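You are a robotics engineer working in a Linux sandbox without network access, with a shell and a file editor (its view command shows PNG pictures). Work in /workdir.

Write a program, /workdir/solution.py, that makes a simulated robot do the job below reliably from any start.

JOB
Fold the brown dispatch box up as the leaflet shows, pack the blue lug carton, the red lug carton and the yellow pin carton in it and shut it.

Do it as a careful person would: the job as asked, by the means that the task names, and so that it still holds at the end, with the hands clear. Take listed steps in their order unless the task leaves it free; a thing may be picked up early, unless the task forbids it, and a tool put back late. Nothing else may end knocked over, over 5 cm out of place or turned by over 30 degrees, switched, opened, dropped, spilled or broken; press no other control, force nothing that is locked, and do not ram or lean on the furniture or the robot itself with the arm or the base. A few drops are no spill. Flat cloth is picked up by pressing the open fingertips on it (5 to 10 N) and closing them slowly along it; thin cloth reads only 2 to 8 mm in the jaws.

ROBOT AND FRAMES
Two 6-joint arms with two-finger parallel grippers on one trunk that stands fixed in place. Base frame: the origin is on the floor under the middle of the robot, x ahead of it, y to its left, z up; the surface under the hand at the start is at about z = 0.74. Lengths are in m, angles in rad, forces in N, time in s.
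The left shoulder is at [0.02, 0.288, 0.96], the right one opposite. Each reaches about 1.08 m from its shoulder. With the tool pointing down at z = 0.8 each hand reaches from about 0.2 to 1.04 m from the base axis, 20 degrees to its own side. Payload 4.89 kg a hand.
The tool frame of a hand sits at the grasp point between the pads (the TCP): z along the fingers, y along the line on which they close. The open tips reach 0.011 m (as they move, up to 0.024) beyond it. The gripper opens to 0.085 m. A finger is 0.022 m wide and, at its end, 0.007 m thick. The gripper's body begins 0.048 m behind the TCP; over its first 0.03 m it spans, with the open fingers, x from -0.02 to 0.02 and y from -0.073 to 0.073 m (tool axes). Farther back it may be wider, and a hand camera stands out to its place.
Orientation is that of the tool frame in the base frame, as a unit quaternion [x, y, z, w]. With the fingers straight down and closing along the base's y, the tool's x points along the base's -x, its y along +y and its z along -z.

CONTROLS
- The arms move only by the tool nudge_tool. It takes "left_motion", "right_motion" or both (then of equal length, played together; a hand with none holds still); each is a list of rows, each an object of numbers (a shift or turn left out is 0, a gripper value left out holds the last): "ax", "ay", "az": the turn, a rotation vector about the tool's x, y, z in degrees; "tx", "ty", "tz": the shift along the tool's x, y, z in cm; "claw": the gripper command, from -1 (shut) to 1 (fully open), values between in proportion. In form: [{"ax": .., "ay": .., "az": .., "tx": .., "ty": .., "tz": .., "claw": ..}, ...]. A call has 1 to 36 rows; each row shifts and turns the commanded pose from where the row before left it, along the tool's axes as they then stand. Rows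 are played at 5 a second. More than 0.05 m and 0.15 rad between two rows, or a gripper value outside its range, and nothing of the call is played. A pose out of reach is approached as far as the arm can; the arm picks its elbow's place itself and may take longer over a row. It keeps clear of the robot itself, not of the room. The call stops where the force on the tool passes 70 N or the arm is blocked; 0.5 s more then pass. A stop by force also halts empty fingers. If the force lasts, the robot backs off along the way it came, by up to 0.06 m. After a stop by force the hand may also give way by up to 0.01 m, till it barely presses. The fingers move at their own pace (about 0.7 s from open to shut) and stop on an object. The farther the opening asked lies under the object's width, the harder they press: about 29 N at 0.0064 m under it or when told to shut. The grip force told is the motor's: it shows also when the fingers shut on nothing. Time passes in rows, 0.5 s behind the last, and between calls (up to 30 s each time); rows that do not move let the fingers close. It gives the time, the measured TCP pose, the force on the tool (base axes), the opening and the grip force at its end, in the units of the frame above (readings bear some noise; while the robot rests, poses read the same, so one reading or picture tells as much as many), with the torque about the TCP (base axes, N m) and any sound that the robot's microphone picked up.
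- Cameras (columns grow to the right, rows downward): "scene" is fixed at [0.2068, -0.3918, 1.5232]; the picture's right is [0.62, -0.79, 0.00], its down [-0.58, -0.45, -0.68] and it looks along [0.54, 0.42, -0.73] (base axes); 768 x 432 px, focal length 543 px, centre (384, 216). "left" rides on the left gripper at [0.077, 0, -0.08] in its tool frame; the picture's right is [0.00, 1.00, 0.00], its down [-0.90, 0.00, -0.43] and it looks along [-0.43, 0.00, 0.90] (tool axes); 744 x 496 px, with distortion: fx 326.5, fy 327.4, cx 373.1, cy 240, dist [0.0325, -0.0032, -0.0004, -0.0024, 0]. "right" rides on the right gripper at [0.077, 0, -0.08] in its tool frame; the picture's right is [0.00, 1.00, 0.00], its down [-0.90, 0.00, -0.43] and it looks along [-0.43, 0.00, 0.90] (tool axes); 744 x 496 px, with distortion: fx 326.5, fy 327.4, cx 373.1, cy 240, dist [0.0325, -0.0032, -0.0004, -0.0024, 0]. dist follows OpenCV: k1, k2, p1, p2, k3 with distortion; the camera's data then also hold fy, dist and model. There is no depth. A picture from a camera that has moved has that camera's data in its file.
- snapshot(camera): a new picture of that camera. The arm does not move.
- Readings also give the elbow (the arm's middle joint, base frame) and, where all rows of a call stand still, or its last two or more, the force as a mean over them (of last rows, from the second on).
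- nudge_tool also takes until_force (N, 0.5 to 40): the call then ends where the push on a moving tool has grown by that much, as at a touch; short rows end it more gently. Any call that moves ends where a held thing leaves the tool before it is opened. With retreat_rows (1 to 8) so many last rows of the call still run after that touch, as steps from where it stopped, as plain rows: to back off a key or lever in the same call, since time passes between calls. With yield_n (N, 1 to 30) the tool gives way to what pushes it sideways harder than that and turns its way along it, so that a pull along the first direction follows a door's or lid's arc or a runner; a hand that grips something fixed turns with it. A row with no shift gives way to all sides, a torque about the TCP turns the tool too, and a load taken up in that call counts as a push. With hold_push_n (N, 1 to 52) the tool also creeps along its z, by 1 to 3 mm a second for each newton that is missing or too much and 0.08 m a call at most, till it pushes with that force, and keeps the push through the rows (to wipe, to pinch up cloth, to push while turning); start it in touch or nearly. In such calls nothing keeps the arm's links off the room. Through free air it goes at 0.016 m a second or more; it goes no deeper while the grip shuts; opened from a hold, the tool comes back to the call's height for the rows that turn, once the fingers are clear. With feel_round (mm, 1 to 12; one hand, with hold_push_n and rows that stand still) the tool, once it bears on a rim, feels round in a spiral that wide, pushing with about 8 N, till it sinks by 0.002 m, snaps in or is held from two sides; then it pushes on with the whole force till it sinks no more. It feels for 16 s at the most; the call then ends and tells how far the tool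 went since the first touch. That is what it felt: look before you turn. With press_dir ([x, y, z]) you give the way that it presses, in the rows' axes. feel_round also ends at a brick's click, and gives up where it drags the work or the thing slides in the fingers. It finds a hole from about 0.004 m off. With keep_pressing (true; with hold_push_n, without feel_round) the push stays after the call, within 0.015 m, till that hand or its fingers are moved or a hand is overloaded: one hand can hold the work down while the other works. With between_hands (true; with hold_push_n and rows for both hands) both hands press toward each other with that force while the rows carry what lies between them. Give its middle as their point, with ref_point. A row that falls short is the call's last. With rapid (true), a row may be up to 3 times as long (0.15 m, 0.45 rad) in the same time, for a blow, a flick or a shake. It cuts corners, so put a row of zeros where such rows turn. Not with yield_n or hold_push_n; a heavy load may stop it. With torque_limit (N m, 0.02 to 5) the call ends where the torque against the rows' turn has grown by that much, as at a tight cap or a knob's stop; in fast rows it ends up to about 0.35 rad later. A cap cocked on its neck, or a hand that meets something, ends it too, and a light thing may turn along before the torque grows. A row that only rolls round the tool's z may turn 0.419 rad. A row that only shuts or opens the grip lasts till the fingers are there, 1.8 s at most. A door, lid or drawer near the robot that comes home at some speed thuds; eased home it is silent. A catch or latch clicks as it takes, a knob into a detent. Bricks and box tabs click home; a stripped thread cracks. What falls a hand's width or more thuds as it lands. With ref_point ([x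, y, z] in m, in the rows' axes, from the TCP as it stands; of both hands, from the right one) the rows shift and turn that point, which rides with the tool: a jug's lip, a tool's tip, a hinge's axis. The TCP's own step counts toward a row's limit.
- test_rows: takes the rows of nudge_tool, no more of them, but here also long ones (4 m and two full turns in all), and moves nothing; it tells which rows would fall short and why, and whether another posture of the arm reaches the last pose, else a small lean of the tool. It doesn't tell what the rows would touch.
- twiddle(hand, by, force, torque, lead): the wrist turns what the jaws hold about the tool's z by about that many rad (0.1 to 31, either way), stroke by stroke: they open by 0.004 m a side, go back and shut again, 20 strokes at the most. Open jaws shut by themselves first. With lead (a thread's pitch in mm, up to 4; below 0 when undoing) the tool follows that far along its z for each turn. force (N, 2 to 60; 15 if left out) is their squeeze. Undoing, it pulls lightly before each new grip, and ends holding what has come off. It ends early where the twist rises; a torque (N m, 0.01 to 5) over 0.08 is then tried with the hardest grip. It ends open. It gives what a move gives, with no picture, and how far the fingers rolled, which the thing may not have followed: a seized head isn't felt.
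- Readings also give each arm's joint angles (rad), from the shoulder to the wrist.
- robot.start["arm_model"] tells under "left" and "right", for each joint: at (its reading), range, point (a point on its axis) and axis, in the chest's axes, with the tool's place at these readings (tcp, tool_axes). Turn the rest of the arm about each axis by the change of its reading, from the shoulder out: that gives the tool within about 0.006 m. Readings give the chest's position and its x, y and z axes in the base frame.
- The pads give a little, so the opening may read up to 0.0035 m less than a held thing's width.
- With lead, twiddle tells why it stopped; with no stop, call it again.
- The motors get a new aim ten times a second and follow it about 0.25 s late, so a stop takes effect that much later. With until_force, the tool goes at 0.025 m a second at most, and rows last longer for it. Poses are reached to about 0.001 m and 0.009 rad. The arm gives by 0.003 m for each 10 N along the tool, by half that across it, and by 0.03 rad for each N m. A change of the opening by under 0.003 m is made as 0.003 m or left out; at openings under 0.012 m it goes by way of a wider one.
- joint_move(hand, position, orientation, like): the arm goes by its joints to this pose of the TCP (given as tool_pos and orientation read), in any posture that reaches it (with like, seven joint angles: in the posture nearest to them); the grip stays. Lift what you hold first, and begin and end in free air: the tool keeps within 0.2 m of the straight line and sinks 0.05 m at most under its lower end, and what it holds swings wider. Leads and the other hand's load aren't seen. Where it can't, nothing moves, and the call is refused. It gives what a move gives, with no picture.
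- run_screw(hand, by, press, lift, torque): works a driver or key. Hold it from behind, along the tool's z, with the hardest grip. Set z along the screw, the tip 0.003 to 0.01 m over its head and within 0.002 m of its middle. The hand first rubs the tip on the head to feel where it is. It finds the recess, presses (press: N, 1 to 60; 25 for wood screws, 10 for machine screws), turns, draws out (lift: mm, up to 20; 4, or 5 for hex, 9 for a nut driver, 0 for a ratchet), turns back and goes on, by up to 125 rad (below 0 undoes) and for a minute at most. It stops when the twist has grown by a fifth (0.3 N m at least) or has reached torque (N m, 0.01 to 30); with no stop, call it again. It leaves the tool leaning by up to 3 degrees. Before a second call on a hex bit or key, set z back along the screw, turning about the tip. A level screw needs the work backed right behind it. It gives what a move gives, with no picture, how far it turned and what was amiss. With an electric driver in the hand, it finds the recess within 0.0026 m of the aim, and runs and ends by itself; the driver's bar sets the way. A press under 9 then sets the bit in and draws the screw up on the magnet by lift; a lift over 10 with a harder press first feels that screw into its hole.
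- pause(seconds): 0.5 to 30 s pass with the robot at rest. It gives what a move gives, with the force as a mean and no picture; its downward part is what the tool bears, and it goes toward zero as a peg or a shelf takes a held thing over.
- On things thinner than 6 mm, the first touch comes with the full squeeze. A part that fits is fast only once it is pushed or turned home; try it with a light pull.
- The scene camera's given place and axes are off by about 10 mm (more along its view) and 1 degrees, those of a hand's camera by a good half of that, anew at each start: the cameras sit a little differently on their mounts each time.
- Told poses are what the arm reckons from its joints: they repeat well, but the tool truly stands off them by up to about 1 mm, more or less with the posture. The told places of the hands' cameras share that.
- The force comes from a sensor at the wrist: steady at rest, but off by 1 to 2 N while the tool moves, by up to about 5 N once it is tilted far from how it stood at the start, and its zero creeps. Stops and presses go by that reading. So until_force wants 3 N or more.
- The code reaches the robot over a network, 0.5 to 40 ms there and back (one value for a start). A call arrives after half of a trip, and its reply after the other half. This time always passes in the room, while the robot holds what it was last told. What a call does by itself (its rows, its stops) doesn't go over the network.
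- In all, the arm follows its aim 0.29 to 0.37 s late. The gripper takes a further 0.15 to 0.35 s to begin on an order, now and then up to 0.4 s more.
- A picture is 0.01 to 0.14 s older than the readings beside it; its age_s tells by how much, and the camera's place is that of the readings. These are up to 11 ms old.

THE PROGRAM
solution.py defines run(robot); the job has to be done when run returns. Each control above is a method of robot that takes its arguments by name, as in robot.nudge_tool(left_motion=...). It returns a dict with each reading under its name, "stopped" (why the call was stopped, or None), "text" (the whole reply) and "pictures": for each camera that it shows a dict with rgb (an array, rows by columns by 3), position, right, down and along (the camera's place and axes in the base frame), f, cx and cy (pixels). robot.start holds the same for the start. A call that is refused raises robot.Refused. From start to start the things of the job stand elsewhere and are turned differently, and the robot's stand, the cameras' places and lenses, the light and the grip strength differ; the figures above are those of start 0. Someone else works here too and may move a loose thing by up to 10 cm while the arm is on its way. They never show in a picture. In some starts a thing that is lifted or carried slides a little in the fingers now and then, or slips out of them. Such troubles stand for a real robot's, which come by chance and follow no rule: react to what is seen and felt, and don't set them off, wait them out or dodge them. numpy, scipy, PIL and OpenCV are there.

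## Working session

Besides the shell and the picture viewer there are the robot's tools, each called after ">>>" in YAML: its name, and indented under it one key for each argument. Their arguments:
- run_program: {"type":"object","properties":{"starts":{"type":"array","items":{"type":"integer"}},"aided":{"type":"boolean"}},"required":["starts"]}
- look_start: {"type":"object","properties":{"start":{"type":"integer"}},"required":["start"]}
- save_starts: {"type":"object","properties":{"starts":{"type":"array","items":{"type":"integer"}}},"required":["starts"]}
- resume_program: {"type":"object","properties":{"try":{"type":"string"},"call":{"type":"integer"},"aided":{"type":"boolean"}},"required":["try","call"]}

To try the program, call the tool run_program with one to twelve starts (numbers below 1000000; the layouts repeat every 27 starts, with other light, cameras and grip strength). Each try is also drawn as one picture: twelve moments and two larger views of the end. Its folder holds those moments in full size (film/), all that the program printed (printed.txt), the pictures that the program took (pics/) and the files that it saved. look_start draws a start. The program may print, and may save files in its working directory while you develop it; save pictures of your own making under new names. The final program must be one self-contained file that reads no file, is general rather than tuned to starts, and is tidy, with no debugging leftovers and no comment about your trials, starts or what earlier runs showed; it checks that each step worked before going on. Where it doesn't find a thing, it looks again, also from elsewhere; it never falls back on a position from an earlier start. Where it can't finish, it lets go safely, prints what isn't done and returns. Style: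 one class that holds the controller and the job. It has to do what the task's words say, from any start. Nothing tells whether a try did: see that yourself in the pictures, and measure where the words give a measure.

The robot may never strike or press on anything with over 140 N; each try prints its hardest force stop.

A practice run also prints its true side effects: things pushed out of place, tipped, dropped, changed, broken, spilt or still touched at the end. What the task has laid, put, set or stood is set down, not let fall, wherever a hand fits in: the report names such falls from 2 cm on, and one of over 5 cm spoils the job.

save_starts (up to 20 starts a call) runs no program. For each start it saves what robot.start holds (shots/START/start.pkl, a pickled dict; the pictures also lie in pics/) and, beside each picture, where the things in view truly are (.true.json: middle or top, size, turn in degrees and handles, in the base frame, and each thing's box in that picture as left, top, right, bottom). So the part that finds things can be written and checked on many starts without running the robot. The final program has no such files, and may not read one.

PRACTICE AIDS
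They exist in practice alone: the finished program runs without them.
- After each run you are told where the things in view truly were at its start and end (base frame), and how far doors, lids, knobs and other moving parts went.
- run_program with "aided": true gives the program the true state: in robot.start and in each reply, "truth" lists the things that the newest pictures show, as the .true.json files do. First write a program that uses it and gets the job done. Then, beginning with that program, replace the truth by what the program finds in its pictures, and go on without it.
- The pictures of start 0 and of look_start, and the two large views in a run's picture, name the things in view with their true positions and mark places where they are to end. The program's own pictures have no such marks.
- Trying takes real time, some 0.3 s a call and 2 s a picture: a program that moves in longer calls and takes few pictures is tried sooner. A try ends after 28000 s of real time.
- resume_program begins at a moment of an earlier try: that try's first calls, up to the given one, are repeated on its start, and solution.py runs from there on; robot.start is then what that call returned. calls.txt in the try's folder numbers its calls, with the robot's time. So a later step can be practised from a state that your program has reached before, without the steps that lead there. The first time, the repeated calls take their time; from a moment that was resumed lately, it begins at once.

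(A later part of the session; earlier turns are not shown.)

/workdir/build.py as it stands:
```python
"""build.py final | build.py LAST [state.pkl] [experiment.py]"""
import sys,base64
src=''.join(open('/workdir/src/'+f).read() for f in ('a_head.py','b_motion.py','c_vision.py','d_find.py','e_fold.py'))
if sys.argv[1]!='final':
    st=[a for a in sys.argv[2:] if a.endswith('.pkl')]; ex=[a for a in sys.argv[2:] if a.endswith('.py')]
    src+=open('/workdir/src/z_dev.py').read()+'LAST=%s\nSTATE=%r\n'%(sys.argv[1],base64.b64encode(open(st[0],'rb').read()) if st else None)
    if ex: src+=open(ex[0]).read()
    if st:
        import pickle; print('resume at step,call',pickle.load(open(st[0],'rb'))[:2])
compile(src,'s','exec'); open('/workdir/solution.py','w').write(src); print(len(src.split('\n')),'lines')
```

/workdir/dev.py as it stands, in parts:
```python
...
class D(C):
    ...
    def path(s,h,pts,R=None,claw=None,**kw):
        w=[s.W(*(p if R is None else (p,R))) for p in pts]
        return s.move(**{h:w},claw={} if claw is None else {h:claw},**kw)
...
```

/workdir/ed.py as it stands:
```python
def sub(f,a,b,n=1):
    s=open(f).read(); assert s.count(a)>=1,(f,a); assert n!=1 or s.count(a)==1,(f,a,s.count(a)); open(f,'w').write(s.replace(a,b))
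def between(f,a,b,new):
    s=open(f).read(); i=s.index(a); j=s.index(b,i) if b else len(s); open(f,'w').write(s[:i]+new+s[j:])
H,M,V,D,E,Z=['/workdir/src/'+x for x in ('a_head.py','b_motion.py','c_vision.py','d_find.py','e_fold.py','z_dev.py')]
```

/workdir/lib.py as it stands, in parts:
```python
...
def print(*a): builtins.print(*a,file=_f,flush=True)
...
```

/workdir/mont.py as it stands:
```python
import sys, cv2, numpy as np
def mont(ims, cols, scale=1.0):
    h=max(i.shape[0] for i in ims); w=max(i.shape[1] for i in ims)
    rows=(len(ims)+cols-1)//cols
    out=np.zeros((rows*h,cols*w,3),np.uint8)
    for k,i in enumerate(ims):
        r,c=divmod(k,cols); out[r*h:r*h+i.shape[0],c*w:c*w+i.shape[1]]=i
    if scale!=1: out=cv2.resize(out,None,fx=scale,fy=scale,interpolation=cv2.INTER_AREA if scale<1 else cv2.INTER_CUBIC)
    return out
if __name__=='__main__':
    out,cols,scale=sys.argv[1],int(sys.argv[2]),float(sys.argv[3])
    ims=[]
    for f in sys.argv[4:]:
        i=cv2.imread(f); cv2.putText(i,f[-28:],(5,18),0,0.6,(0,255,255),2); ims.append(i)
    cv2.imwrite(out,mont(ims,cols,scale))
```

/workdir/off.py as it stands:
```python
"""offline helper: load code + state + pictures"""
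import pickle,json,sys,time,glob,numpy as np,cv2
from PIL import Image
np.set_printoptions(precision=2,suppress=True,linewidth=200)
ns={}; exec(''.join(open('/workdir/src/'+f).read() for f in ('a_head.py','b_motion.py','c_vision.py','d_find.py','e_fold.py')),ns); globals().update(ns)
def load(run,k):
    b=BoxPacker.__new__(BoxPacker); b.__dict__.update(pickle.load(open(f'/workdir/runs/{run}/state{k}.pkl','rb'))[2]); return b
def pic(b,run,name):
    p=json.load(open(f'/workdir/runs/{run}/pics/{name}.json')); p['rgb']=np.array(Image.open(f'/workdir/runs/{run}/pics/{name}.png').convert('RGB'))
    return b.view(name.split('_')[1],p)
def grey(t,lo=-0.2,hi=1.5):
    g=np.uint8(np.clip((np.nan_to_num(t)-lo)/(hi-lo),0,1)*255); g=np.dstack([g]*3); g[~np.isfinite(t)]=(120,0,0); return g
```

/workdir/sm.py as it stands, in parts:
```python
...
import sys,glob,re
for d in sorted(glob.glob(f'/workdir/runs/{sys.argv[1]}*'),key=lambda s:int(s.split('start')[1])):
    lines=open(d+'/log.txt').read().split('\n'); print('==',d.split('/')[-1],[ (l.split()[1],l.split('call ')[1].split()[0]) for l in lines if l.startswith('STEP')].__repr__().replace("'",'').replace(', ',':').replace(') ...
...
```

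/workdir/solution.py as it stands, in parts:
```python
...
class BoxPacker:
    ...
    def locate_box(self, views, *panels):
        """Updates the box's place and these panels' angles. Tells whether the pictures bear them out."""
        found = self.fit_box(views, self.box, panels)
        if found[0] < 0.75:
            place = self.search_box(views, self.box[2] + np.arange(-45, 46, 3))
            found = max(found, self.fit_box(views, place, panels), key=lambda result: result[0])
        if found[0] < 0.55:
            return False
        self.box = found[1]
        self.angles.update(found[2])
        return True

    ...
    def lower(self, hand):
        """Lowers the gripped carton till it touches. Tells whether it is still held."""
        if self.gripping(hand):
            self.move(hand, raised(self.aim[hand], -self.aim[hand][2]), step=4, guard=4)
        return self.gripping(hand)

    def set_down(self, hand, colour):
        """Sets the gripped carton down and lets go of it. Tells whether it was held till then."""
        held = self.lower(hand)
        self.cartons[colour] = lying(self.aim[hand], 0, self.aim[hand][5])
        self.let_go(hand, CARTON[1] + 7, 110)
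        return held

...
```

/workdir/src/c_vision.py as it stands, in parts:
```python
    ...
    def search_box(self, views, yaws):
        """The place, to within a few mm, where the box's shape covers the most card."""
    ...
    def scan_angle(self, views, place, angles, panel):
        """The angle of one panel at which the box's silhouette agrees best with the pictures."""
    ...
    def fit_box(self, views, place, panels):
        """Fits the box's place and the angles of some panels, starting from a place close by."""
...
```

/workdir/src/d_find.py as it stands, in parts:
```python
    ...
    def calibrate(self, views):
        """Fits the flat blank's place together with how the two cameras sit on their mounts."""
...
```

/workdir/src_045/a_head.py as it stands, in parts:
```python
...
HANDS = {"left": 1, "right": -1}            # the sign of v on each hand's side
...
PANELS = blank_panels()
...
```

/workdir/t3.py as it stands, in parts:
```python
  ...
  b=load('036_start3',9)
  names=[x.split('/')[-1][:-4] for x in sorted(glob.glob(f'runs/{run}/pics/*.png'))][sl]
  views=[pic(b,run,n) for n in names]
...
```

>>> run_program:
  starts: [41,46,48,50,51,52,30]

```text
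start 41: the program ran to its end; ended at 939 s after 448 calls; force stops 0; side effects: none; picture: runs/050_start41/film.png
truly, at the start (base frame, m): brown dispatch box middle [0.729, -0.062, 0.741], turned -107.0 degrees; blue lug carton middle [0.657, -0.32, 0.752], turned -108.0 degrees; brown dispatch box inside top [0.731, -0.063, 0.743], turned -107.0 degrees; red lug carton middle [0.756, -0.277, 0.752], turned -27.0 degrees; yellow pin carton middle [0.738, 0.175, 0.752], turned 104.0 degrees; brown dispatch box left front ear middle [0.669, 0.08, 0.741], turned to -0.0 degrees (shut 90.0, open 0.0); brown dispatch box inner wall middle [0.588, -0.02, 0.741], turned to 0.0 degrees (shut 90.0, open 0.0); brown dispatch box wall top middle [0.612, -0.027, 0.741], turned to -0.0 degrees (shut 90.0, open 0.0); brown dispatch box front wall middle [0.637, -0.034, 0.741], turned to -0.0 degrees (shut 90.0, open 0.0); brown dispatch box right front ear middle [0.6, -0.148, 0.741], turned to -0.0 degrees (shut 90.0, open 0.0); brown dispatch box right side middle [0.695, -0.176, 0.741], turned to 0.0 degrees (shut 90.0, open 0.0); brown dispatch box left side middle [0.764, 0.052, 0.741], turned to 0.0 degrees (shut 90.0, open 0.0); brown dispatch box right back ear middle [0.787, -0.204, 0.741], turned to 0.0 degrees (shut 90.0, open 0.0); brown dispatch box right lid wing middle [0.881, -0.222, 0.741], turned to 0.0 degrees (shut 90.0, open 0.0); brown dispatch box left back ear middle [0.856, 0.024, 0.741], turned to 0.0 degrees (shut 90.0, open 0.0); brown dispatch box back wall middle [0.822, -0.09, 0.741], turned to -0.0 degrees (shut 90.0, open 0.0)
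truly, at the end (base frame, m): brown dispatch box middle [0.606, -0.032, 0.741], turned -88.0 degrees; brown dispatch box right lid wing middle [0.614, -0.124, 0.769], turned to 90.8 degrees (shut 90.0, open 0.0); brown dispatch box left lid wing middle [0.607, 0.06, 0.769], turned to 90.8 degrees (shut 90.0, open 0.0); brown dispatch box right side middle [0.61, -0.128, 0.764], turned to 90.7 degrees (shut 90.0, open 0.0); brown dispatch box left side middle [0.603, 0.064, 0.764], turned to 90.7 degrees (shut 90.0, open 0.0); brown dispatch box lid middle [0.614, -0.032, 0.786], turned to 93.0 degrees (shut 90.0, open 0.0); brown dispatch box wall top middle [0.535, -0.035, 0.787], turned to 88.2 degrees (shut 90.0, open 0.0); brown dispatch box back wall middle [0.682, -0.029, 0.764], turned to 87.2 degrees (shut 90.0, open 0.0); brown dispatch box lid flap middle [0.544, -0.034, 0.768], turned to 86.5 degrees (shut 90.0, open 0.0); brown dispatch box inner wall middle [0.539, -0.035, 0.765], turned to 90.8 degrees (shut 90.0, open 0.0); brown dispatch box front wall middle [0.532, -0.035, 0.764], turned to 89.3 degrees (shut 90.0, open 0.0)
truly, parts that move: brown dispatch box left front ear turns from 90 (shut) to 0 (open) degrees: -0 at the start, -55.1 to 153.1 on the way, 89.6 at the end; brown dispatch box inner wall turns from 90 (shut) to 0 (open) degrees: 0 at the start, 0 to 108.6 on the way, 90.8 at the end; brown dispatch box wall top turns from 90 (shut) to 0 (open) degrees: -0 at the start, -0 to 98.8 on the way, 88.2 at the end; brown dispatch box front wall turns from 90 (shut) to 0 (open) degrees: -0 at the start, -0 to 90.7 on the way, 89.3 at the end; brown dispatch box right front ear turns from 90 (shut) to 0 (open) degrees: -0 at the start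, -60.4 to 152.8 on the way, 89.6 at the end; brown dispatch box right side turns from 90 (shut) to 0 (open) degrees: 0 at the start, 0 to 155 on the way, 90.7 at the end; brown dispatch box left side turns from 90 (shut) to 0 (open) degrees: 0 at the start, 0 to 153.4 on the way, 90.7 at the end; brown dispatch box right back ear turns from 90 (shut) to 0 (open) degrees: 0 at the start, -60.4 to 152.7 on the way, 89.4 at the end
The box is folded, packed and shut.

start 46: the program ran to its end; ended at 942 s after 444 calls; force stops 0; side effects: none; picture: runs/050_start46/film.png
truly, at the start (base frame, m): brown dispatch box middle [0.737, -0.081, 0.741], turned -76.0 degrees; blue lug carton middle [0.655, -0.303, 0.752], turned -103.0 degrees; brown dispatch box inside top [0.739, -0.08, 0.743], turned -76.0 degrees; red lug carton middle [0.791, -0.337, 0.752], turned 34.0 degrees; yellow pin carton middle [0.727, 0.188, 0.752], turned -169.0 degrees; brown dispatch box left front ear middle [0.613, 0.011, 0.741], turned to -0.0 degrees (shut 90.0, open 0.0); brown dispatch box right front ear middle [0.669, -0.22, 0.741], turned to -0.0 degrees (shut 90.0, open 0.0); brown dispatch box left side middle [0.709, 0.035, 0.741], turned to 0.0 degrees (shut 90.0, open 0.0); brown dispatch box right side middle [0.766, -0.196, 0.741], turned to 0.0 degrees (shut 90.0, open 0.0); brown dispatch box inner wall middle [0.594, -0.116, 0.741], turned to 0.0 degrees (shut 90.0, open 0.0); brown dispatch box wall top middle [0.618, -0.11, 0.741], turned to -0.0 degrees (shut 90.0, open 0.0); brown dispatch box front wall middle [0.643, -0.104, 0.741], turned to -0.0 degrees (shut 90.0, open 0.0); brown dispatch box left back ear middle [0.803, 0.058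, 0.741], turned to 0.0 degrees (shut 90.0, open 0.0)
truly, at the end (base frame, m): brown dispatch box middle [0.653, -0.031, 0.741], turned -89.0 degrees; brown dispatch box right lid wing middle [0.659, -0.124, 0.77], turned to 89.3 degrees (shut 90.0, open 0.0); brown dispatch box left lid wing middle [0.656, 0.061, 0.77], turned to 89.9 degrees (shut 90.0, open 0.0); brown dispatch box right side middle [0.654, -0.127, 0.764], turned to 91.5 degrees (shut 90.0, open 0.0); brown dispatch box left side middle [0.652, 0.065, 0.764], turned to 90.9 degrees (shut 90.0, open 0.0); brown dispatch box lid middle [0.66, -0.031, 0.787], turned to 92.6 degrees (shut 90.0, open 0.0); brown dispatch box wall top middle [0.582, -0.032, 0.787], turned to 87.2 degrees (shut 90.0, open 0.0); brown dispatch box back wall middle [0.728, -0.03, 0.764], turned to 87.1 degrees (shut 90.0, open 0.0); brown dispatch box lid flap middle [0.59, -0.032, 0.769], turned to 86.9 degrees (shut 90.0, open 0.0); brown dispatch box inner wall middle [0.586, -0.032, 0.765], turned to 91.9 degrees (shut 90.0, open 0.0); brown dispatch box front wall middle [0.579, -0.032, 0.764], turned to 89.4 degrees (shut 90.0, open 0.0)
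truly, parts that move: brown dispatch box left front ear turns from 90 (shut) to 0 (open) degrees: -0 at the start, -61 to 152.8 on the way, 89.6 at the end; brown dispatch box right front ear turns from 90 (shut) to 0 (open) degrees: -0 at the start, -56.6 to 152.8 on the way, 89.6 at the end; brown dispatch box left side turns from 90 (shut) to 0 (open) degrees: 0 at the start, 0 to 155.2 on the way, 90.9 at the end; brown dispatch box right side turns from 90 (shut) to 0 (open) degrees: 0 at the start, 0 to 153.8 on the way, 91.5 at the end; brown dispatch box inner wall turns from 90 (shut) to 0 (open) degrees: 0 at the start, 0 to 108.8 on the way, 91.9 at the end; brown dispatch box wall top turns from 90 (shut) to 0 (open) degrees: -0 at the start, -0 to 99.1 on the way, 87.2 at the end; brown dispatch box front wall turns from 90 (shut) to 0 (open) degrees: -0 at the start, -0 to 90.8 on the way, 89.4 at the end; brown dispatch box left back ear turns from 90 (shut) to 0 (open) degrees: 0 at the start, -61 to 153.2 on the way, 89.4 at the end
The box is folded, packed and shut.

start 48: the program ran to its end; ended at 1002 s after 464 calls; force stops 0; side effects: none; picture: runs/050_start48/film.png
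truly, at the start (base frame, m): brown dispatch box middle [0.689, -0.097, 0.741], turned -80.0 degrees; blue lug carton middle [0.673, -0.304, 0.752], turned -78.0 degrees; brown dispatch box inside top [0.69, -0.096, 0.743], turned -80.0 degrees; red lug carton middle [0.81, -0.314, 0.752], turned -5.0 degrees; yellow pin carton middle [0.729, 0.148, 0.752], turned -52.0 degrees; brown dispatch box left side middle [0.667, 0.021, 0.741], turned to 0.0 degrees (shut 90.0, open 0.0); brown dispatch box left front ear middle [0.57, 0.003, 0.741], turned to -0.0 degrees (shut 90.0, open 0.0); brown dispatch box left back ear middle [0.762, 0.038, 0.741], turned to 0.0 degrees (shut 90.0, open 0.0); brown dispatch box right front ear middle [0.612, -0.232, 0.741], turned to -0.0 degrees (shut 90.0, open 0.0); brown dispatch box front wall middle [0.594, -0.114, 0.741], turned to -0.0 degrees (shut 90.0, open 0.0); brown dispatch box wall top middle [0.568, -0.119, 0.741], turned to -0.0 degrees (shut 90.0, open 0.0); brown dispatch box left lid wing middle [0.857, 0.045, 0.741], turned to 0.0 degrees (shut 90.0, open 0.0); brown dispatch box back wall middle [0.784, -0.079, 0.741], turned to -0.0 degrees (shut 90.0, open 0.0); brown dispatch box right side middle [0.71, -0.214, 0.741], turned to 0.0 degrees (shut 90.0, open 0.0); brown dispatch box inner wall middle [0.543, -0.123, 0.741], turned to 0.0 degrees (shut 90.0, open 0.0); brown dispatch box lid middle [0.874, -0.063, 0.741], turned to 0.0 degrees (shut 90.0, open 0.0)
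truly, at the end (base frame, m): brown dispatch box middle [0.606, -0.033, 0.741], turned -88.0 degrees; brown dispatch box right lid wing middle [0.614, -0.125, 0.769], turned to 88.8 degrees (shut 90.0, open 0.0); brown dispatch box left lid wing middle [0.607, 0.059, 0.769], turned to 90.2 degrees (shut 90.0, open 0.0); brown dispatch box right side middle [0.61, -0.129, 0.764], turned to 91.3 degrees (shut 90.0, open 0.0); brown dispatch box left side middle [0.603, 0.063, 0.764], turned to 90.9 degrees (shut 90.0, open 0.0); brown dispatch box lid middle [0.613, -0.033, 0.786], turned to 93.2 degrees (shut 90.0, open 0.0); brown dispatch box wall top middle [0.535, -0.036, 0.787], turned to 88.5 degrees (shut 90.0, open 0.0); brown dispatch box back wall middle [0.681, -0.03, 0.764], turned to 87.2 degrees (shut 90.0, open 0.0); brown dispatch box lid flap middle [0.544, -0.036, 0.767], turned to 86.3 degrees (shut 90.0, open 0.0); brown dispatch box inner wall middle [0.539, -0.036, 0.765], turned to 90.6 degrees (shut 90.0, open 0.0); brown dispatch box front wall middle [0.532, -0.036, 0.764], turned to 89.3 degrees (shut 90.0, open 0.0)
truly, parts that move: brown dispatch box left side turns from 90 (shut) to 0 (open) degrees: 0 at the start, 0 to 156.5 on the way, 90.9 at the end; brown dispatch box left front ear turns from 90 (shut) to 0 (open) degrees: -0 at the start, -65.4 to 152.9 on the way, 89.6 at the end; brown dispatch box left back ear turns from 90 (shut) to 0 (open) degrees: 0 at the start, -65.4 to 152.8 on the way, 89.4 at the end; brown dispatch box right front ear turns from 90 (shut) to 0 (open) degrees: -0 at the start, -67.1 to 152.9 on the way, 89.6 at the end; brown dispatch box front wall turns from 90 (shut) to 0 (open) degrees: -0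 at the start, -0 to 90.8 on the way, 89.3 at the end; brown dispatch box wall top turns from 90 (shut) to 0 (open) degrees: -0 at the start, -0 to 99 on the way, 88.5 at the end; brown dispatch box left lid wing turns from 90 (shut) to 0 (open) degrees: 0 at the start, 0 to 154.5 on the way, 90.2 at the end; brown dispatch box back wall turns from 90 (shut) to 0 (open) degrees: -0 at the start, -1.5 to 90.6 on the way, 87.2 at the end
The box is folded, packed and shut.

start 50: the program ran to its end; ended at 969 s after 485 calls; force stops 0; side effects: none; picture: runs/050_start50/film.png
truly, at the start (base frame, m): brown dispatch box middle [0.732, -0.11, 0.741], turned -66.0 degrees; blue lug carton middle [0.571, -0.306, 0.752], turned 161.0 degrees; brown dispatch box inside top [0.734, -0.109, 0.743], turned -66.0 degrees; red lug carton middle [0.732, -0.314, 0.752], turned 29.0 degrees; yellow pin carton middle [0.711, 0.165, 0.752], turned 98.0 degrees; brown dispatch box right front ear middle [0.689, -0.259, 0.741], turned to -0.0 degrees (shut 90.0, open 0.0); brown dispatch box left back ear middle [0.772, 0.038, 0.741], turned to 0.0 degrees (shut 90.0, open 0.0); brown dispatch box left side middle [0.684, -0.001, 0.741], turned to 0.0 degrees (shut 90.0, open 0.0); brown dispatch box inner wall middle [0.596, -0.169, 0.741], turned to 0.0 degrees (shut 90.0, open 0.0); brown dispatch box right side middle [0.78, -0.219, 0.741], turned to 0.0 degrees (shut 90.0, open 0.0); brown dispatch box wall top middle [0.62, -0.159, 0.741], turned to -0.0 degrees (shut 90.0, open 0.0); brown dispatch box left lid wing middle [0.863, 0.067, 0.741], turned to 0.0 degrees (shut 90.0, open 0.0); brown dispatch box left front ear middle [0.593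, -0.041, 0.741], turned to -0.0 degrees (shut 90.0, open 0.0); brown dispatch box front wall middle [0.643, -0.149, 0.741], turned to -0.0 degrees (shut 90.0, open 0.0); yellow cloth middle [0.919, -0.602, 0.758], its own corners [[0.852, -0.536, 0.741], [0.816, -0.621, 0.761], [1.02, -0.631, 0.743], [0.954, -0.5, 0.741]], 34% lying open; brown dispatch box back wall middle [0.821, -0.071, 0.741], turned to -0.0 degrees (shut 90.0, open 0.0)
truly, at the end (base frame, m): brown dispatch box left lid wing middle [0.605, 0.059, 0.769], turned to 90.0 degrees (shut 90.0, open 0.0); brown dispatch box right lid wing middle [0.61, -0.125, 0.769], turned to 89.9 degrees (shut 90.0, open 0.0); brown dispatch box left side middle [0.601, 0.063, 0.764], turned to 90.9 degrees (shut 90.0, open 0.0); brown dispatch box right side middle [0.605, -0.129, 0.764], turned to 91.6 degrees (shut 90.0, open 0.0); brown dispatch box lid middle [0.61, -0.033, 0.786], turned to 92.9 degrees (shut 90.0, open 0.0); brown dispatch box wall top middle [0.532, -0.035, 0.787], turned to 86.8 degrees (shut 90.0, open 0.0); brown dispatch box back wall middle [0.678, -0.031, 0.764], turned to 87.2 degrees (shut 90.0, open 0.0); brown dispatch box lid flap middle [0.54, -0.034, 0.768], turned to 86.6 degrees (shut 90.0, open 0.0); brown dispatch box inner wall middle [0.536, -0.034, 0.765], turned to 92.3 degrees (shut 90.0, open 0.0); brown dispatch box front wall middle [0.529, -0.035, 0.764], turned to 89.4 degrees (shut 90.0, open 0.0)
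truly, parts that move: brown dispatch box right front ear turns from 90 (shut) to 0 (open) degrees: -0 at the start, -61.6 to 152.6 on the way, 89.6 at the end; brown dispatch box left back ear turns from 90 (shut) to 0 (open) degrees: 0 at the start, -60.5 to 152.8 on the way, 89.4 at the end; brown dispatch box left side turns from 90 (shut) to 0 (open) degrees: 0 at the start, 0 to 155 on the way, 90.9 at the end; brown dispatch box inner wall turns from 90 (shut) to 0 (open) degrees: 0 at the start, 0 to 108.7 on the way, 92.3 at the end; brown dispatch box right side turns from 90 (shut) to 0 (open) degrees: 0 at the start, 0 to 155.4 on the way, 91.6 at the end; brown dispatch box wall top turns from 90 (shut) to 0 (open) degrees: -0 at the start, -0 to 99 on the way, 86.8 at the end; brown dispatch box left lid wing turns from 90 (shut) to 0 (open) degrees: 0 at the start, 0 to 154 on the way, 90 at the end; brown dispatch box left front ear turns from 90 (shut) to 0 (open) degrees: -0 at the start, -60.5 to 152.9 on the way, 89.6 at the end
The box is folded, packed and shut.

start 51: the program ran to its end; ended at 958 s after 460 calls; force stops 0; side effects: none; picture: runs/050_start51/film.png
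truly, at the start (base frame, m): brown dispatch box middle [0.635, 0.052, 0.741], turned -66.0 degrees; blue lug carton middle [0.597, -0.158, 0.752], turned 97.0 degrees; brown dispatch box inside top [0.636, 0.053, 0.743], turned -66.0 degrees; red lug carton middle [0.774, -0.143, 0.752], turned 24.0 degrees; yellow pin carton middle [0.75, 0.336, 0.752], turned -46.0 degrees; brown dispatch box left back ear middle [0.673, 0.2, 0.741], turned to 0.0 degrees (shut 90.0, open 0.0); brown dispatch box left lid wing middle [0.764, 0.23, 0.741], turned to 0.0 degrees (shut 90.0, open 0.0); brown dispatch box left side middle [0.585, 0.161, 0.741], turned to 0.0 degrees (shut 90.0, open 0.0); brown dispatch box back wall middle [0.723, 0.092, 0.741], turned to -0.0 degrees (shut 90.0, open 0.0); brown dispatch box lid middle [0.806, 0.13, 0.741], turned to 0.0 degrees (shut 90.0, open 0.0); brown dispatch box lid flap middle [0.885, 0.166, 0.741], turned to 0.0 degrees (shut 90.0, open 0.0); brown dispatch box left front ear middle [0.495, 0.12, 0.741], turned to -0.0 degrees (shut 90.0, open 0.0); brown dispatch box right front ear middle [0.594, -0.097, 0.741], turned to -0.0 degrees (shut 90.0, open 0.0); brown dispatch box front wall middle [0.547, 0.012, 0.741], turned to -0.0 degrees (shut 90.0, open 0.0); brown dispatch box right lid wing middle [0.854, 0.032, 0.741], turned to 0.0 degrees (shut 90.0, open 0.0); brown dispatch box right back ear middle [0.771, -0.016, 0.741], turned to 0.0 degrees (shut 90.0, open 0.0)
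truly, at the end (base frame, m): brown dispatch box middle [0.603, 0.018, 0.741], turned -89.0 degrees; brown dispatch box right lid wing middle [0.608, -0.074, 0.769], turned to 90.1 degrees (shut 90.0, open 0.0); brown dispatch box left lid wing middle [0.606, 0.11, 0.769], turned to 90.6 degrees (shut 90.0, open 0.0); brown dispatch box right side middle [0.604, -0.078, 0.764], turned to 90.7 degrees (shut 90.0, open 0.0); brown dispatch box left side middle [0.601, 0.114, 0.764], turned to 90.6 degrees (shut 90.0, open 0.0); brown dispatch box lid middle [0.61, 0.018, 0.786], turned to 93.0 degrees (shut 90.0, open 0.0); brown dispatch box wall top middle [0.532, 0.017, 0.787], turned to 87.6 degrees (shut 90.0, open 0.0); brown dispatch box back wall middle [0.678, 0.019, 0.764], turned to 87.2 degrees (shut 90.0, open 0.0); brown dispatch box lid flap middle [0.54, 0.017, 0.768], turned to 86.5 degrees (shut 90.0, open 0.0); brown dispatch box inner wall middle [0.535, 0.017, 0.765], turned to 91.5 degrees (shut 90.0, open 0.0); brown dispatch box front wall middle [0.528, 0.017, 0.764], turned to 89.3 degrees (shut 90.0, open 0.0)
truly, parts that move: brown dispatch box left back ear turns from 90 (shut) to 0 (open) degrees: 0 at the start, -63 to 153 on the way, 89.4 at the end; brown dispatch box left lid wing turns from 90 (shut) to 0 (open) degrees: 0 at the start, 0 to 155.1 on the way, 90.6 at the end; brown dispatch box left side turns from 90 (shut) to 0 (open) degrees: 0 at the start, 0 to 155.8 on the way, 90.6 at the end; brown dispatch box back wall turns from 90 (shut) to 0 (open) degrees: -0 at the start, -1.5 to 90.6 on the way, 87.2 at the end; brown dispatch box lid turns from 90 (shut) to 0 (open) degrees: 0 at the start, -0.5 to 93 on the way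, 93 at the end; brown dispatch box lid flap turns from 90 (shut) to 0 (open) degrees: 0 at the start, 0 to 101.1 on the way, 86.5 at the end; brown dispatch box left front ear turns from 90 (shut) to 0 (open) degrees: -0 at the start, -63 to 153.5 on the way, 89.6 at the end; brown dispatch box right front ear turns from 90 (shut) to 0 (open) degrees: -0 at the start, -63.1 to 152.8 on the way, 89.6 at the end
The box is folded, packed and shut.

start 52: the program ran to its end; ended at 968 s after 470 calls; force stops 0; side effects: none; picture: runs/050_start52/film.png
truly, at the start (base frame, m): brown dispatch box middle [0.728, -0.129, 0.741], turned -72.0 degrees; blue lug carton middle [0.642, -0.324, 0.752], turned 98.0 degrees; brown dispatch box inside top [0.729, -0.129, 0.743], turned -72.0 degrees; red lug carton middle [0.818, -0.335, 0.752], turned -56.0 degrees; yellow pin carton middle [0.739, 0.097, 0.752], turned -13.0 degrees; brown dispatch box left side middle [0.69, -0.016, 0.741], turned to 0.0 degrees (shut 90.0, open 0.0); brown dispatch box left back ear middle [0.781, 0.014, 0.741], turned to 0.0 degrees (shut 90.0, open 0.0); brown dispatch box left front ear middle [0.596, -0.048, 0.741], turned to -0.0 degrees (shut 90.0, open 0.0); brown dispatch box left lid wing middle [0.874, 0.035, 0.741], turned to 0.0 degrees (shut 90.0, open 0.0); brown dispatch box right front ear middle [0.671, -0.274, 0.741], turned to -0.0 degrees (shut 90.0, open 0.0); brown dispatch box back wall middle [0.819, -0.099, 0.741], turned to -0.0 degrees (shut 90.0, open 0.0); brown dispatch box front wall middle [0.636, -0.16, 0.741], turned to -0.0 degrees (shut 90.0, open 0.0); brown dispatch box wall top middle [0.611, -0.168, 0.741], turned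 to -0.0 degrees (shut 90.0, open 0.0); brown dispatch box lid middle [0.906, -0.07, 0.741], turned to 0.0 degrees (shut 90.0, open 0.0); brown dispatch box inner wall middle [0.587, -0.176, 0.741], turned to 0.0 degrees (shut 90.0, open 0.0); brown dispatch box right side middle [0.765, -0.242, 0.741], turned to 0.0 degrees (shut 90.0, open 0.0)
truly, at the end (base frame, m): brown dispatch box middle [0.603, -0.035, 0.741], turned -89.0 degrees; brown dispatch box right lid wing middle [0.609, -0.127, 0.769], turned to 90.9 degrees (shut 90.0, open 0.0); brown dispatch box left lid wing middle [0.606, 0.057, 0.769], turned to 88.8 degrees (shut 90.0, open 0.0); brown dispatch box right side middle [0.604, -0.131, 0.764], turned to 91.4 degrees (shut 90.0, open 0.0); brown dispatch box left side middle [0.602, 0.061, 0.764], turned to 91.0 degrees (shut 90.0, open 0.0); brown dispatch box lid middle [0.61, -0.035, 0.786], turned to 92.9 degrees (shut 90.0, open 0.0); brown dispatch box wall top middle [0.532, -0.036, 0.787], turned to 88.4 degrees (shut 90.0, open 0.0); brown dispatch box back wall middle [0.678, -0.034, 0.764], turned to 87.2 degrees (shut 90.0, open 0.0); brown dispatch box lid flap middle [0.54, -0.036, 0.768], turned to 86.6 degrees (shut 90.0, open 0.0); brown dispatch box inner wall middle [0.536, -0.036, 0.765], turned to 90.7 degrees (shut 90.0, open 0.0); brown dispatch box front wall middle [0.529, -0.036, 0.764], turned to 89.3 degrees (shut 90.0, open 0.0)
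truly, parts that move: brown dispatch box left side turns from 90 (shut) to 0 (open) degrees: 0 at the start, 0 to 156.9 on the way, 91 at the end; brown dispatch box left back ear turns from 90 (shut) to 0 (open) degrees: 0 at the start, -66.6 to 153.1 on the way, 89.4 at the end; brown dispatch box left front ear turns from 90 (shut) to 0 (open) degrees: -0 at the start, -66.6 to 153.1 on the way, 89.6 at the end; brown dispatch box left lid wing turns from 90 (shut) to 0 (open) degrees: 0 at the start, 0 to 152.1 on the way, 88.8 at the end; brown dispatch box right front ear turns from 90 (shut) to 0 (open) degrees: -0 at the start, -59.8 to 152.8 on the way, 89.6 at the end; brown dispatch box back wall turns from 90 (shut) to 0 (open) degrees: -0 at the start, -1.5 to 90.6 on the way, 87.2 at the end; brown dispatch box front wall turns from 90 (shut) to 0 (open) degrees: -0 at the start, -0 to 90.8 on the way, 89.3 at the end; brown dispatch box wall top turns from 90 (shut) to 0 (open) degrees: -0 at the start, -0 to 98.9 on the way, 88.4 at the end
The box is folded, packed and shut.

start 30: the program ran to its end; ended at 953 s after 451 calls; force stops 0; side effects: none; picture: runs/050_start30/film.png
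truly, at the start (base frame, m): brown dispatch box middle [0.712, -0.073, 0.741], turned -90.0 degrees; blue lug carton middle [0.682, -0.273, 0.752], turned 37.0 degrees; brown dispatch box inside top [0.713, -0.073, 0.743], turned -90.0 degrees; red lug carton middle [0.811, -0.304, 0.752], turned 52.0 degrees; yellow pin carton middle [0.78, 0.176, 0.752], turned -3.0 degrees; brown dispatch box left front ear middle [0.612, 0.045, 0.741], turned to -0.0 degrees (shut 90.0, open 0.0); brown dispatch box left side middle [0.711, 0.046, 0.741], turned to 0.0 degrees (shut 90.0, open 0.0); brown dispatch box inner wall middle [0.564, -0.075, 0.741], turned to -0.0 degrees (shut 90.0, open 0.0); brown dispatch box wall top middle [0.589, -0.074, 0.741], turned to -0.0 degrees (shut 90.0, open 0.0); brown dispatch box right front ear middle [0.613, -0.193, 0.741], turned to -0.0 degrees (shut 90.0, open 0.0); brown dispatch box front wall middle [0.615, -0.074, 0.741], turned to -0.0 degrees (shut 90.0, open 0.0); brown dispatch box right side middle [0.713, -0.193, 0.741], turned to 0.0 degrees (shut 90.0, open 0.0); brown dispatch box left back ear middle [0.807, 0.046, 0.741], turned to 0.0 degrees (shut 90.0, open 0.0); brown dispatch box right back ear middle [0.809, -0.192, 0.741], turned to 0.0 degrees (shut 90.0, open 0.0); brown dispatch box back wall middle [0.808, -0.073, 0.741], turned to -0.0 degrees (shut 90.0, open 0.0)
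truly, at the end (base frame, m): brown dispatch box middle [0.653, -0.03, 0.741], turned -89.0 degrees; brown dispatch box right lid wing middle [0.659, -0.122, 0.769], turned to 89.9 degrees (shut 90.0, open 0.0); brown dispatch box left lid wing middle [0.655, 0.062, 0.769], turned to 89.1 degrees (shut 90.0, open 0.0); brown dispatch box right side middle [0.655, -0.126, 0.764], turned to 91.5 degrees (shut 90.0, open 0.0); brown dispatch box left side middle [0.651, 0.066, 0.764], turned to 90.8 degrees (shut 90.0, open 0.0); brown dispatch box lid middle [0.66, -0.03, 0.786], turned to 93.0 degrees (shut 90.0, open 0.0); brown dispatch box wall top middle [0.582, -0.031, 0.787], turned to 87.1 degrees (shut 90.0, open 0.0); brown dispatch box back wall middle [0.728, -0.028, 0.764], turned to 87.2 degrees (shut 90.0, open 0.0); brown dispatch box lid flap middle [0.59, -0.031, 0.768], turned to 86.5 degrees (shut 90.0, open 0.0); brown dispatch box inner wall middle [0.585, -0.031, 0.765], turned to 92.0 degrees (shut 90.0, open 0.0); brown dispatch box front wall middle [0.578, -0.032, 0.764], turned to 89.4 degrees (shut 90.0, open 0.0)
truly, parts that move: brown dispatch box left front ear turns from 90 (shut) to 0 (open) degrees: -0 at the start, -61.7 to 153.3 on the way, 89.6 at the end; brown dispatch box left side turns from 90 (shut) to 0 (open) degrees: 0 at the start, 0 to 155.4 on the way, 90.8 at the end; brown dispatch box inner wall turns from 90 (shut) to 0 (open) degrees: -0 at the start, -0 to 106.7 on the way, 92 at the end; brown dispatch box wall top turns from 90 (shut) to 0 (open) degrees: -0 at the start, -0 to 99 on the way, 87.1 at the end; brown dispatch box right front ear turns from 90 (shut) to 0 (open) degrees: -0 at the start, -59.7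 to 152.8 on the way, 89.6 at the end; brown dispatch box front wall turns from 90 (shut) to 0 (open) degrees: -0 at the start, -0 to 90.8 on the way, 89.4 at the end; brown dispatch box right side turns from 90 (shut) to 0 (open) degrees: 0 at the start, 0 to 154.8 on the way, 91.5 at the end; brown dispatch box left back ear turns from 90 (shut) to 0 (open) degrees: 0 at the start, -61.7 to 153.4 on the way, 89.4 at the end
The box is folded, packed and shut.
```

```bash
cd /workdir && md5sum solution.py && tail -32 runs/050_start50/calls.txt | head -14; grep -c "" runs/050_start50/calls.txt; grep -v "snapshot$\|nudge_tool$\|pause$" runs/050_start50/calls.txt | head; cat > chk.py <<'E'
"""chk.py RUN: montage of the last look into the box and the last survey picture"""
import sys,glob,cv2,numpy as np
from mont import mont
ims=[]
for d in sorted(glob.glob(f'/workdir/runs/{sys.argv[1]}*'),key=lambda s:int(s.split('start')[1])):
    p=sorted(glob.glob(d+'/pics/*.png'),key=lambda s:int(s.split('/')[-1].split('_')[0]))
    for f in (p[-6],p[-2]):
        i=cv2.imread(f)[:400,72:672].copy(); cv2.putText(i,d.split('_')[-1],(5,30),0,1.1,(0,255,255),2); ims.append(i)
cv2.imwrite('v/a.png',mont(ims,4,0.5))
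E
python3 chk.py 050
```

```text
a78089d584f5bfc3c84b69bb6244eb6a  solution.py
454 904.5 s snapshot
455 905.8 s nudge_tool
456 909.3 s nudge_tool
457 910.9 s nudge_tool
458 912.5 s nudge_tool
459 913.3 s nudge_tool
460 914.5 s nudge_tool
461 914.5 s snapshot
462 916.5 s nudge_tool
463 916.6 s snapshot
464 916.6 s snapshot
465 921.1 s nudge_tool
466 923.4 s nudge_tool
467 924.6 s nudge_tool
485
```

View /workdir/v/a.png

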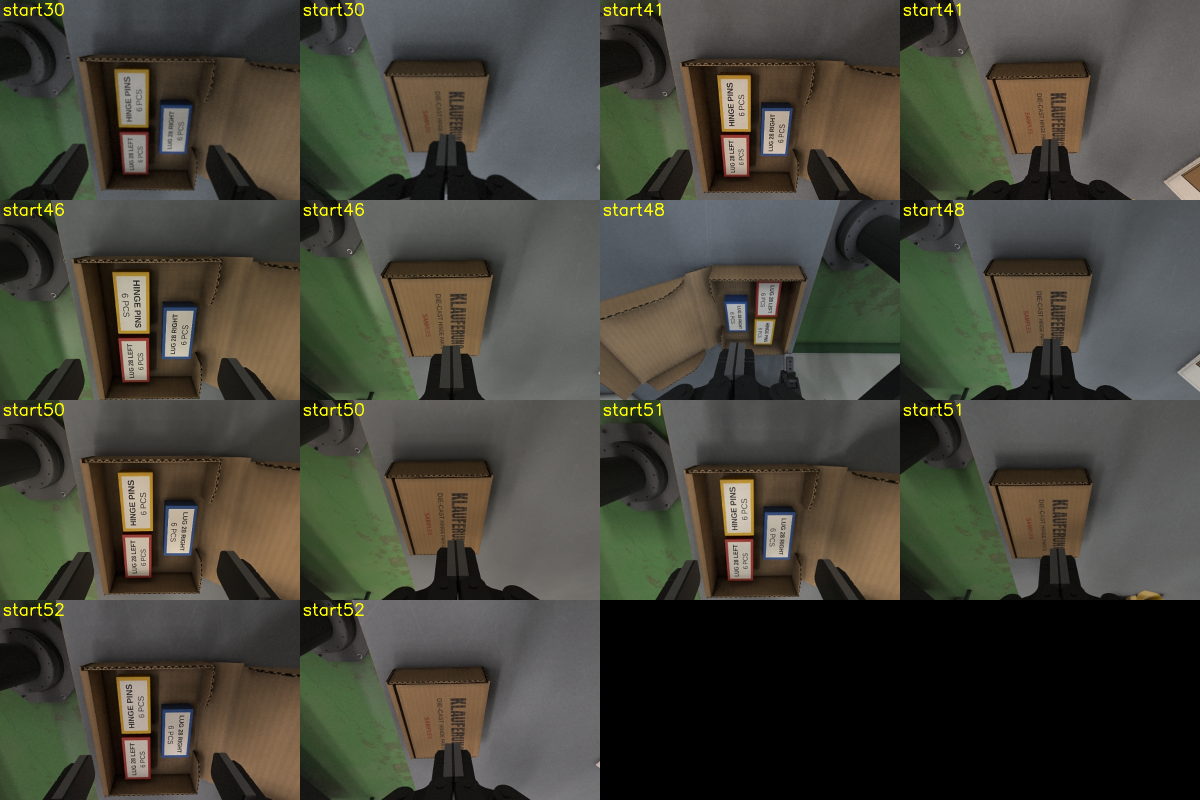

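```bash
cd /workdir && tail -42 runs/050_start48/calls.txt | awk '{printf "%s:%s:%s ", $1,$2,substr($4,1,1)}'; echo; tail -27 runs/050_start46/calls.txt | awk '{printf "%s:%s:%s ", $1,$2,substr($4,1,1)}'; echo; ls runs/050_start48/pics/*.png | tail -10 | xargs -n1 basename | tr '\n' ' '; python3 mont.py v/a.png 3 0.55 $(ls runs/050_start48/pics/*.png | tail -6)
```

```text
423:898.0:n 424:900.4:n 425:901.7:n 426:903.0:n 427:904.1:n 428:904.1:s 429:908.8:n 430:910.7:n 431:914.4:n 432:919.1:n 433:923.8:n 434:929.5:n 435:931.6:n 436:933.0:n 437:936.8:n 438:938.2:n 439:942.4:n 440:943.9:n 441:947.8:n 442:947.8:s 443:947.9:s 444:952.4:n 445:954.8:n 446:956.1:n 447:957.4:n 448:958.5:n 449:958.5:s 450:963.2:n 451:965.1:n 452:968.7:n 453:973.4:n 454:978.3:n 455:984.0:n 456:986.1:n 457:987.6:n 458:991.3:n 459:992.8:n 460:996.9:n 461:998.4:n 462:1002.3:n 463:1002.4:s 464:1002.4:s 
418:884.2:n 419:885.5:n 420:885.5:s 421:887.6:n 422:887.6:s 423:887.7:s 424:892.2:n 425:894.6:n 426:895.8:n 427:897.1:n 428:898.2:n 429:898.2:s 430:902.9:n 431:904.7:n 432:908.4:n 433:913.1:n 434:917.8:n 435:923.4:n 436:925.5:n 437:927.0:n 438:930.6:n 439:932.1:n 440:936.2:n 441:937.6:n 442:941.5:n 443:941.5:s 444:941.6:s 
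463_left.png 470_left.png 472_left.png 473_right.png 479_right.png 494_left.png 495_right.png 501_right.png 516_left.png 517_right.png 
```

View /workdir/v/a.png

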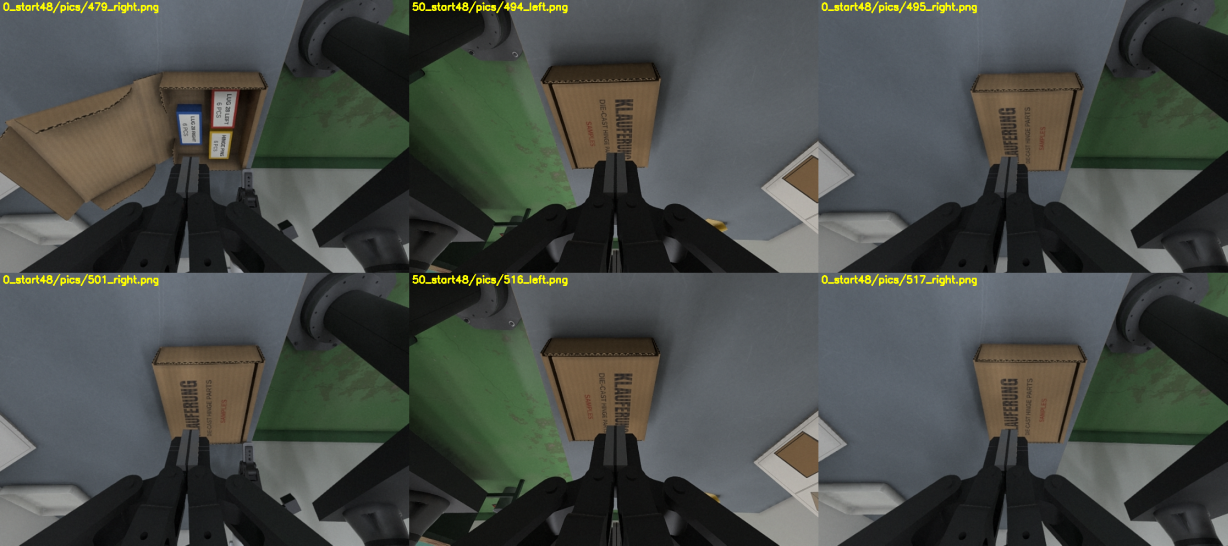

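```bash
cd /workdir && cat > t9.py <<'E'
from off import *
import os
def rebuild(run):
    b=load('045_start11',9); shut=dict(b.angles); b.grey={}; b.mount={h:np.zeros(6) for h in HANDS}; b.table={h:740.0 for h in HANDS}
    b.angles=dict.fromkeys(PANELS,0.0)
    names=sorted((os.path.basename(p)[:-4] for p in glob.glob(f'/workdir/runs/{run}/pics/*.png') if 'scene' not in p),key=lambda s:int(s.split('_')[0]))
    v0=[pic(b,run,n) for n in names[:2]]
    vs=[pic(b,run,n) for n in names[4:14]]
    b.box=b.search_box(vs,np.arange(-60,61,3)); b.calibrate(vs)
    b.angles={**shut,"back wall": 88, "lid": 91, "flap": 88}
    return b,names
if __name__=='__main__':
    run='050_start48'; b,names=rebuild(run); base=dict(b.angles)
    for pair in (('494_left','495_right'),('516_left','517_right')):
        vs=[pic(b,run,n) for n in pair]
        for place in ([602,-35,0],[604,-34,1],[606,-33,2]):
            b.angles=dict(base); a=dict(base); sc={}
            for p in ("lid","back wall","flap"): a[p]=sc[p]=b.scan_angle(vs,np.array(place,float),a,p)
            print(pair,place,sc,b.fit_box(vs,np.array(place,float),("lid","back wall","flap")))
E
python3 t9.py 2>&1 | sed 's/np.float64//g'
```

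```text
('494_left', '495_right') [602, -35, 0] {'lid': (96.0), 'back wall': (84.0), 'flap': (90.0)} ((0.8972602739726028), array([606.4 , -32.29,   2.2 ]), {'back wall': (86.87302000887962), 'lid': (87.50064223066835), 'flap': (90.0)})
('494_left', '495_right') [604, -34, 1] {'lid': (96.0), 'back wall': (84.0), 'flap': (90.0)} ((0.9298245614035088), array([606.59, -32.36,   2.21]), {'back wall': (87.1302358381741), 'lid': (92.51151988218346), 'flap': (90.0)})
('494_left', '495_right') [606, -33, 2] {'lid': (96.0), 'back wall': (90.0), 'flap': (90.0)} ((0.9317180616740088), array([606.76, -32.35,   2.21]), {'back wall': (87.36130030152928), 'lid': (92.28508398587991), 'flap': (90.0)})
('516_left', '517_right') [602, -35, 0] {'lid': (96.0), 'back wall': (84.0), 'flap': (90.0)} ((0.936542669584245), array([606.23, -32.38,   2.1 ]), {'back wall': (86.6784659807483), 'lid': (92.93010759931084), 'flap': (90.0)})
('516_left', '517_right') [604, -34, 1] {'lid': (96.0), 'back wall': (84.0), 'flap': (90.0)} ((0.8804347826086957), array([606.02, -32.29,   2.1 ]), {'back wall': (86.32079781504316), 'lid': (82.31234501492762), 'flap': (90.0)})
('516_left', '517_right') [606, -33, 2] {'lid': (96.0), 'back wall': (90.0), 'flap': (90.0)} ((0.934640522875817), array([606.47, -32.37,   2.1 ]), {'back wall': (86.9984496289345), 'lid': (92.62191109007195), 'flap': (90.0)})
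```

```bash
cd /workdir && cat > t10.py <<'E'
from off import *
import os,t9,time
rng=np.random.default_rng(0); P=("lid","back wall","flap"); old=[];new=[]
for d in sorted(glob.glob('/workdir/runs/04[45]_*'))+['/workdir/runs/050_start48']:
    run=os.path.basename(d)
    if run.startswith('050'): b,names=t9.rebuild(run); b.box=np.array([602,-35,0.]); pair=['494_left','495_right']
    else:
        b=load(run,9); b.angles.update({"back wall": 88, "lid": 91, "flap": 88})
        names=sorted((os.path.basename(p)[:-4] for p in glob.glob(d+'/pics/*.png')),key=lambda s:int(s.split('_')[0])); pair=names[-4:-2]
    vs=[pic(b,run,n) for n in pair]
    for k in range(6):
        t=time.time(); f=b.fit_box(vs,b.box+rng.normal(0,1,3)*[1.5,1.5,0.4],P); t=time.time()-t
        g=max(f,b.fit_box(vs,f[1],P),key=lambda r:r[0])
        old.append(180-f[2]['lid']-f[2]['back wall']); new.append(180-g[2]['lid']-g[2]['back wall'])
print(t,np.sort(old)[-14:],np.sort(new)[-14:],len(old),sep='\n')
E
python3 t10.py
```

```text
0.4072611331939697
[ 6.8   8.42  8.51  8.52  8.52  8.58  8.67  8.96  9.01  9.73 17.07 19.54 19.54 21.43]
[0.9  0.9  0.9  0.9  0.91 0.91 4.22 5.74 5.75 6.65 6.65 6.66 6.69 8.15]
102
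```

```bash
cd /workdir && python3 - <<'E'
from ed import *
sub(V,'''        if found[0] < 0.75:
            place = self.search_box(views, self.box[2] + np.arange(-45, 46, 3))
            found = max(found, self.fit_box(views, place, panels), key=lambda result: result[0])
''','''        place = found[1] if found[0] > 0.75 else self.search_box(views, self.box[2] + np.arange(-45, 46, 3))
        found = max(found, self.fit_box(views, place, panels), key=lambda result: result[0])
''')
sub(D,'''        held = self.lower(hand)
''','''        held = self.lower(hand)
        if not held:
            print(f"The {colour} carton has slipped out of the fingers.")
''')
E
python3 build.py final && awk 'length>120' solution.py; md5sum solution.py; cp solution.py final_051.py; python3 -c "
print([(s,s%27) for s in (1000,2345,3141,4711,5005,6102,7350,8088,9219,10417)])"
```

```text
1153 lines
b33fafadabcc29cae1b8ad397bcc0438  solution.py
[(1000, 1), (2345, 23), (3141, 9), (4711, 13), (5005, 10), (6102, 0), (7350, 6), (8088, 15), (9219, 12), (10417, 22)]
```

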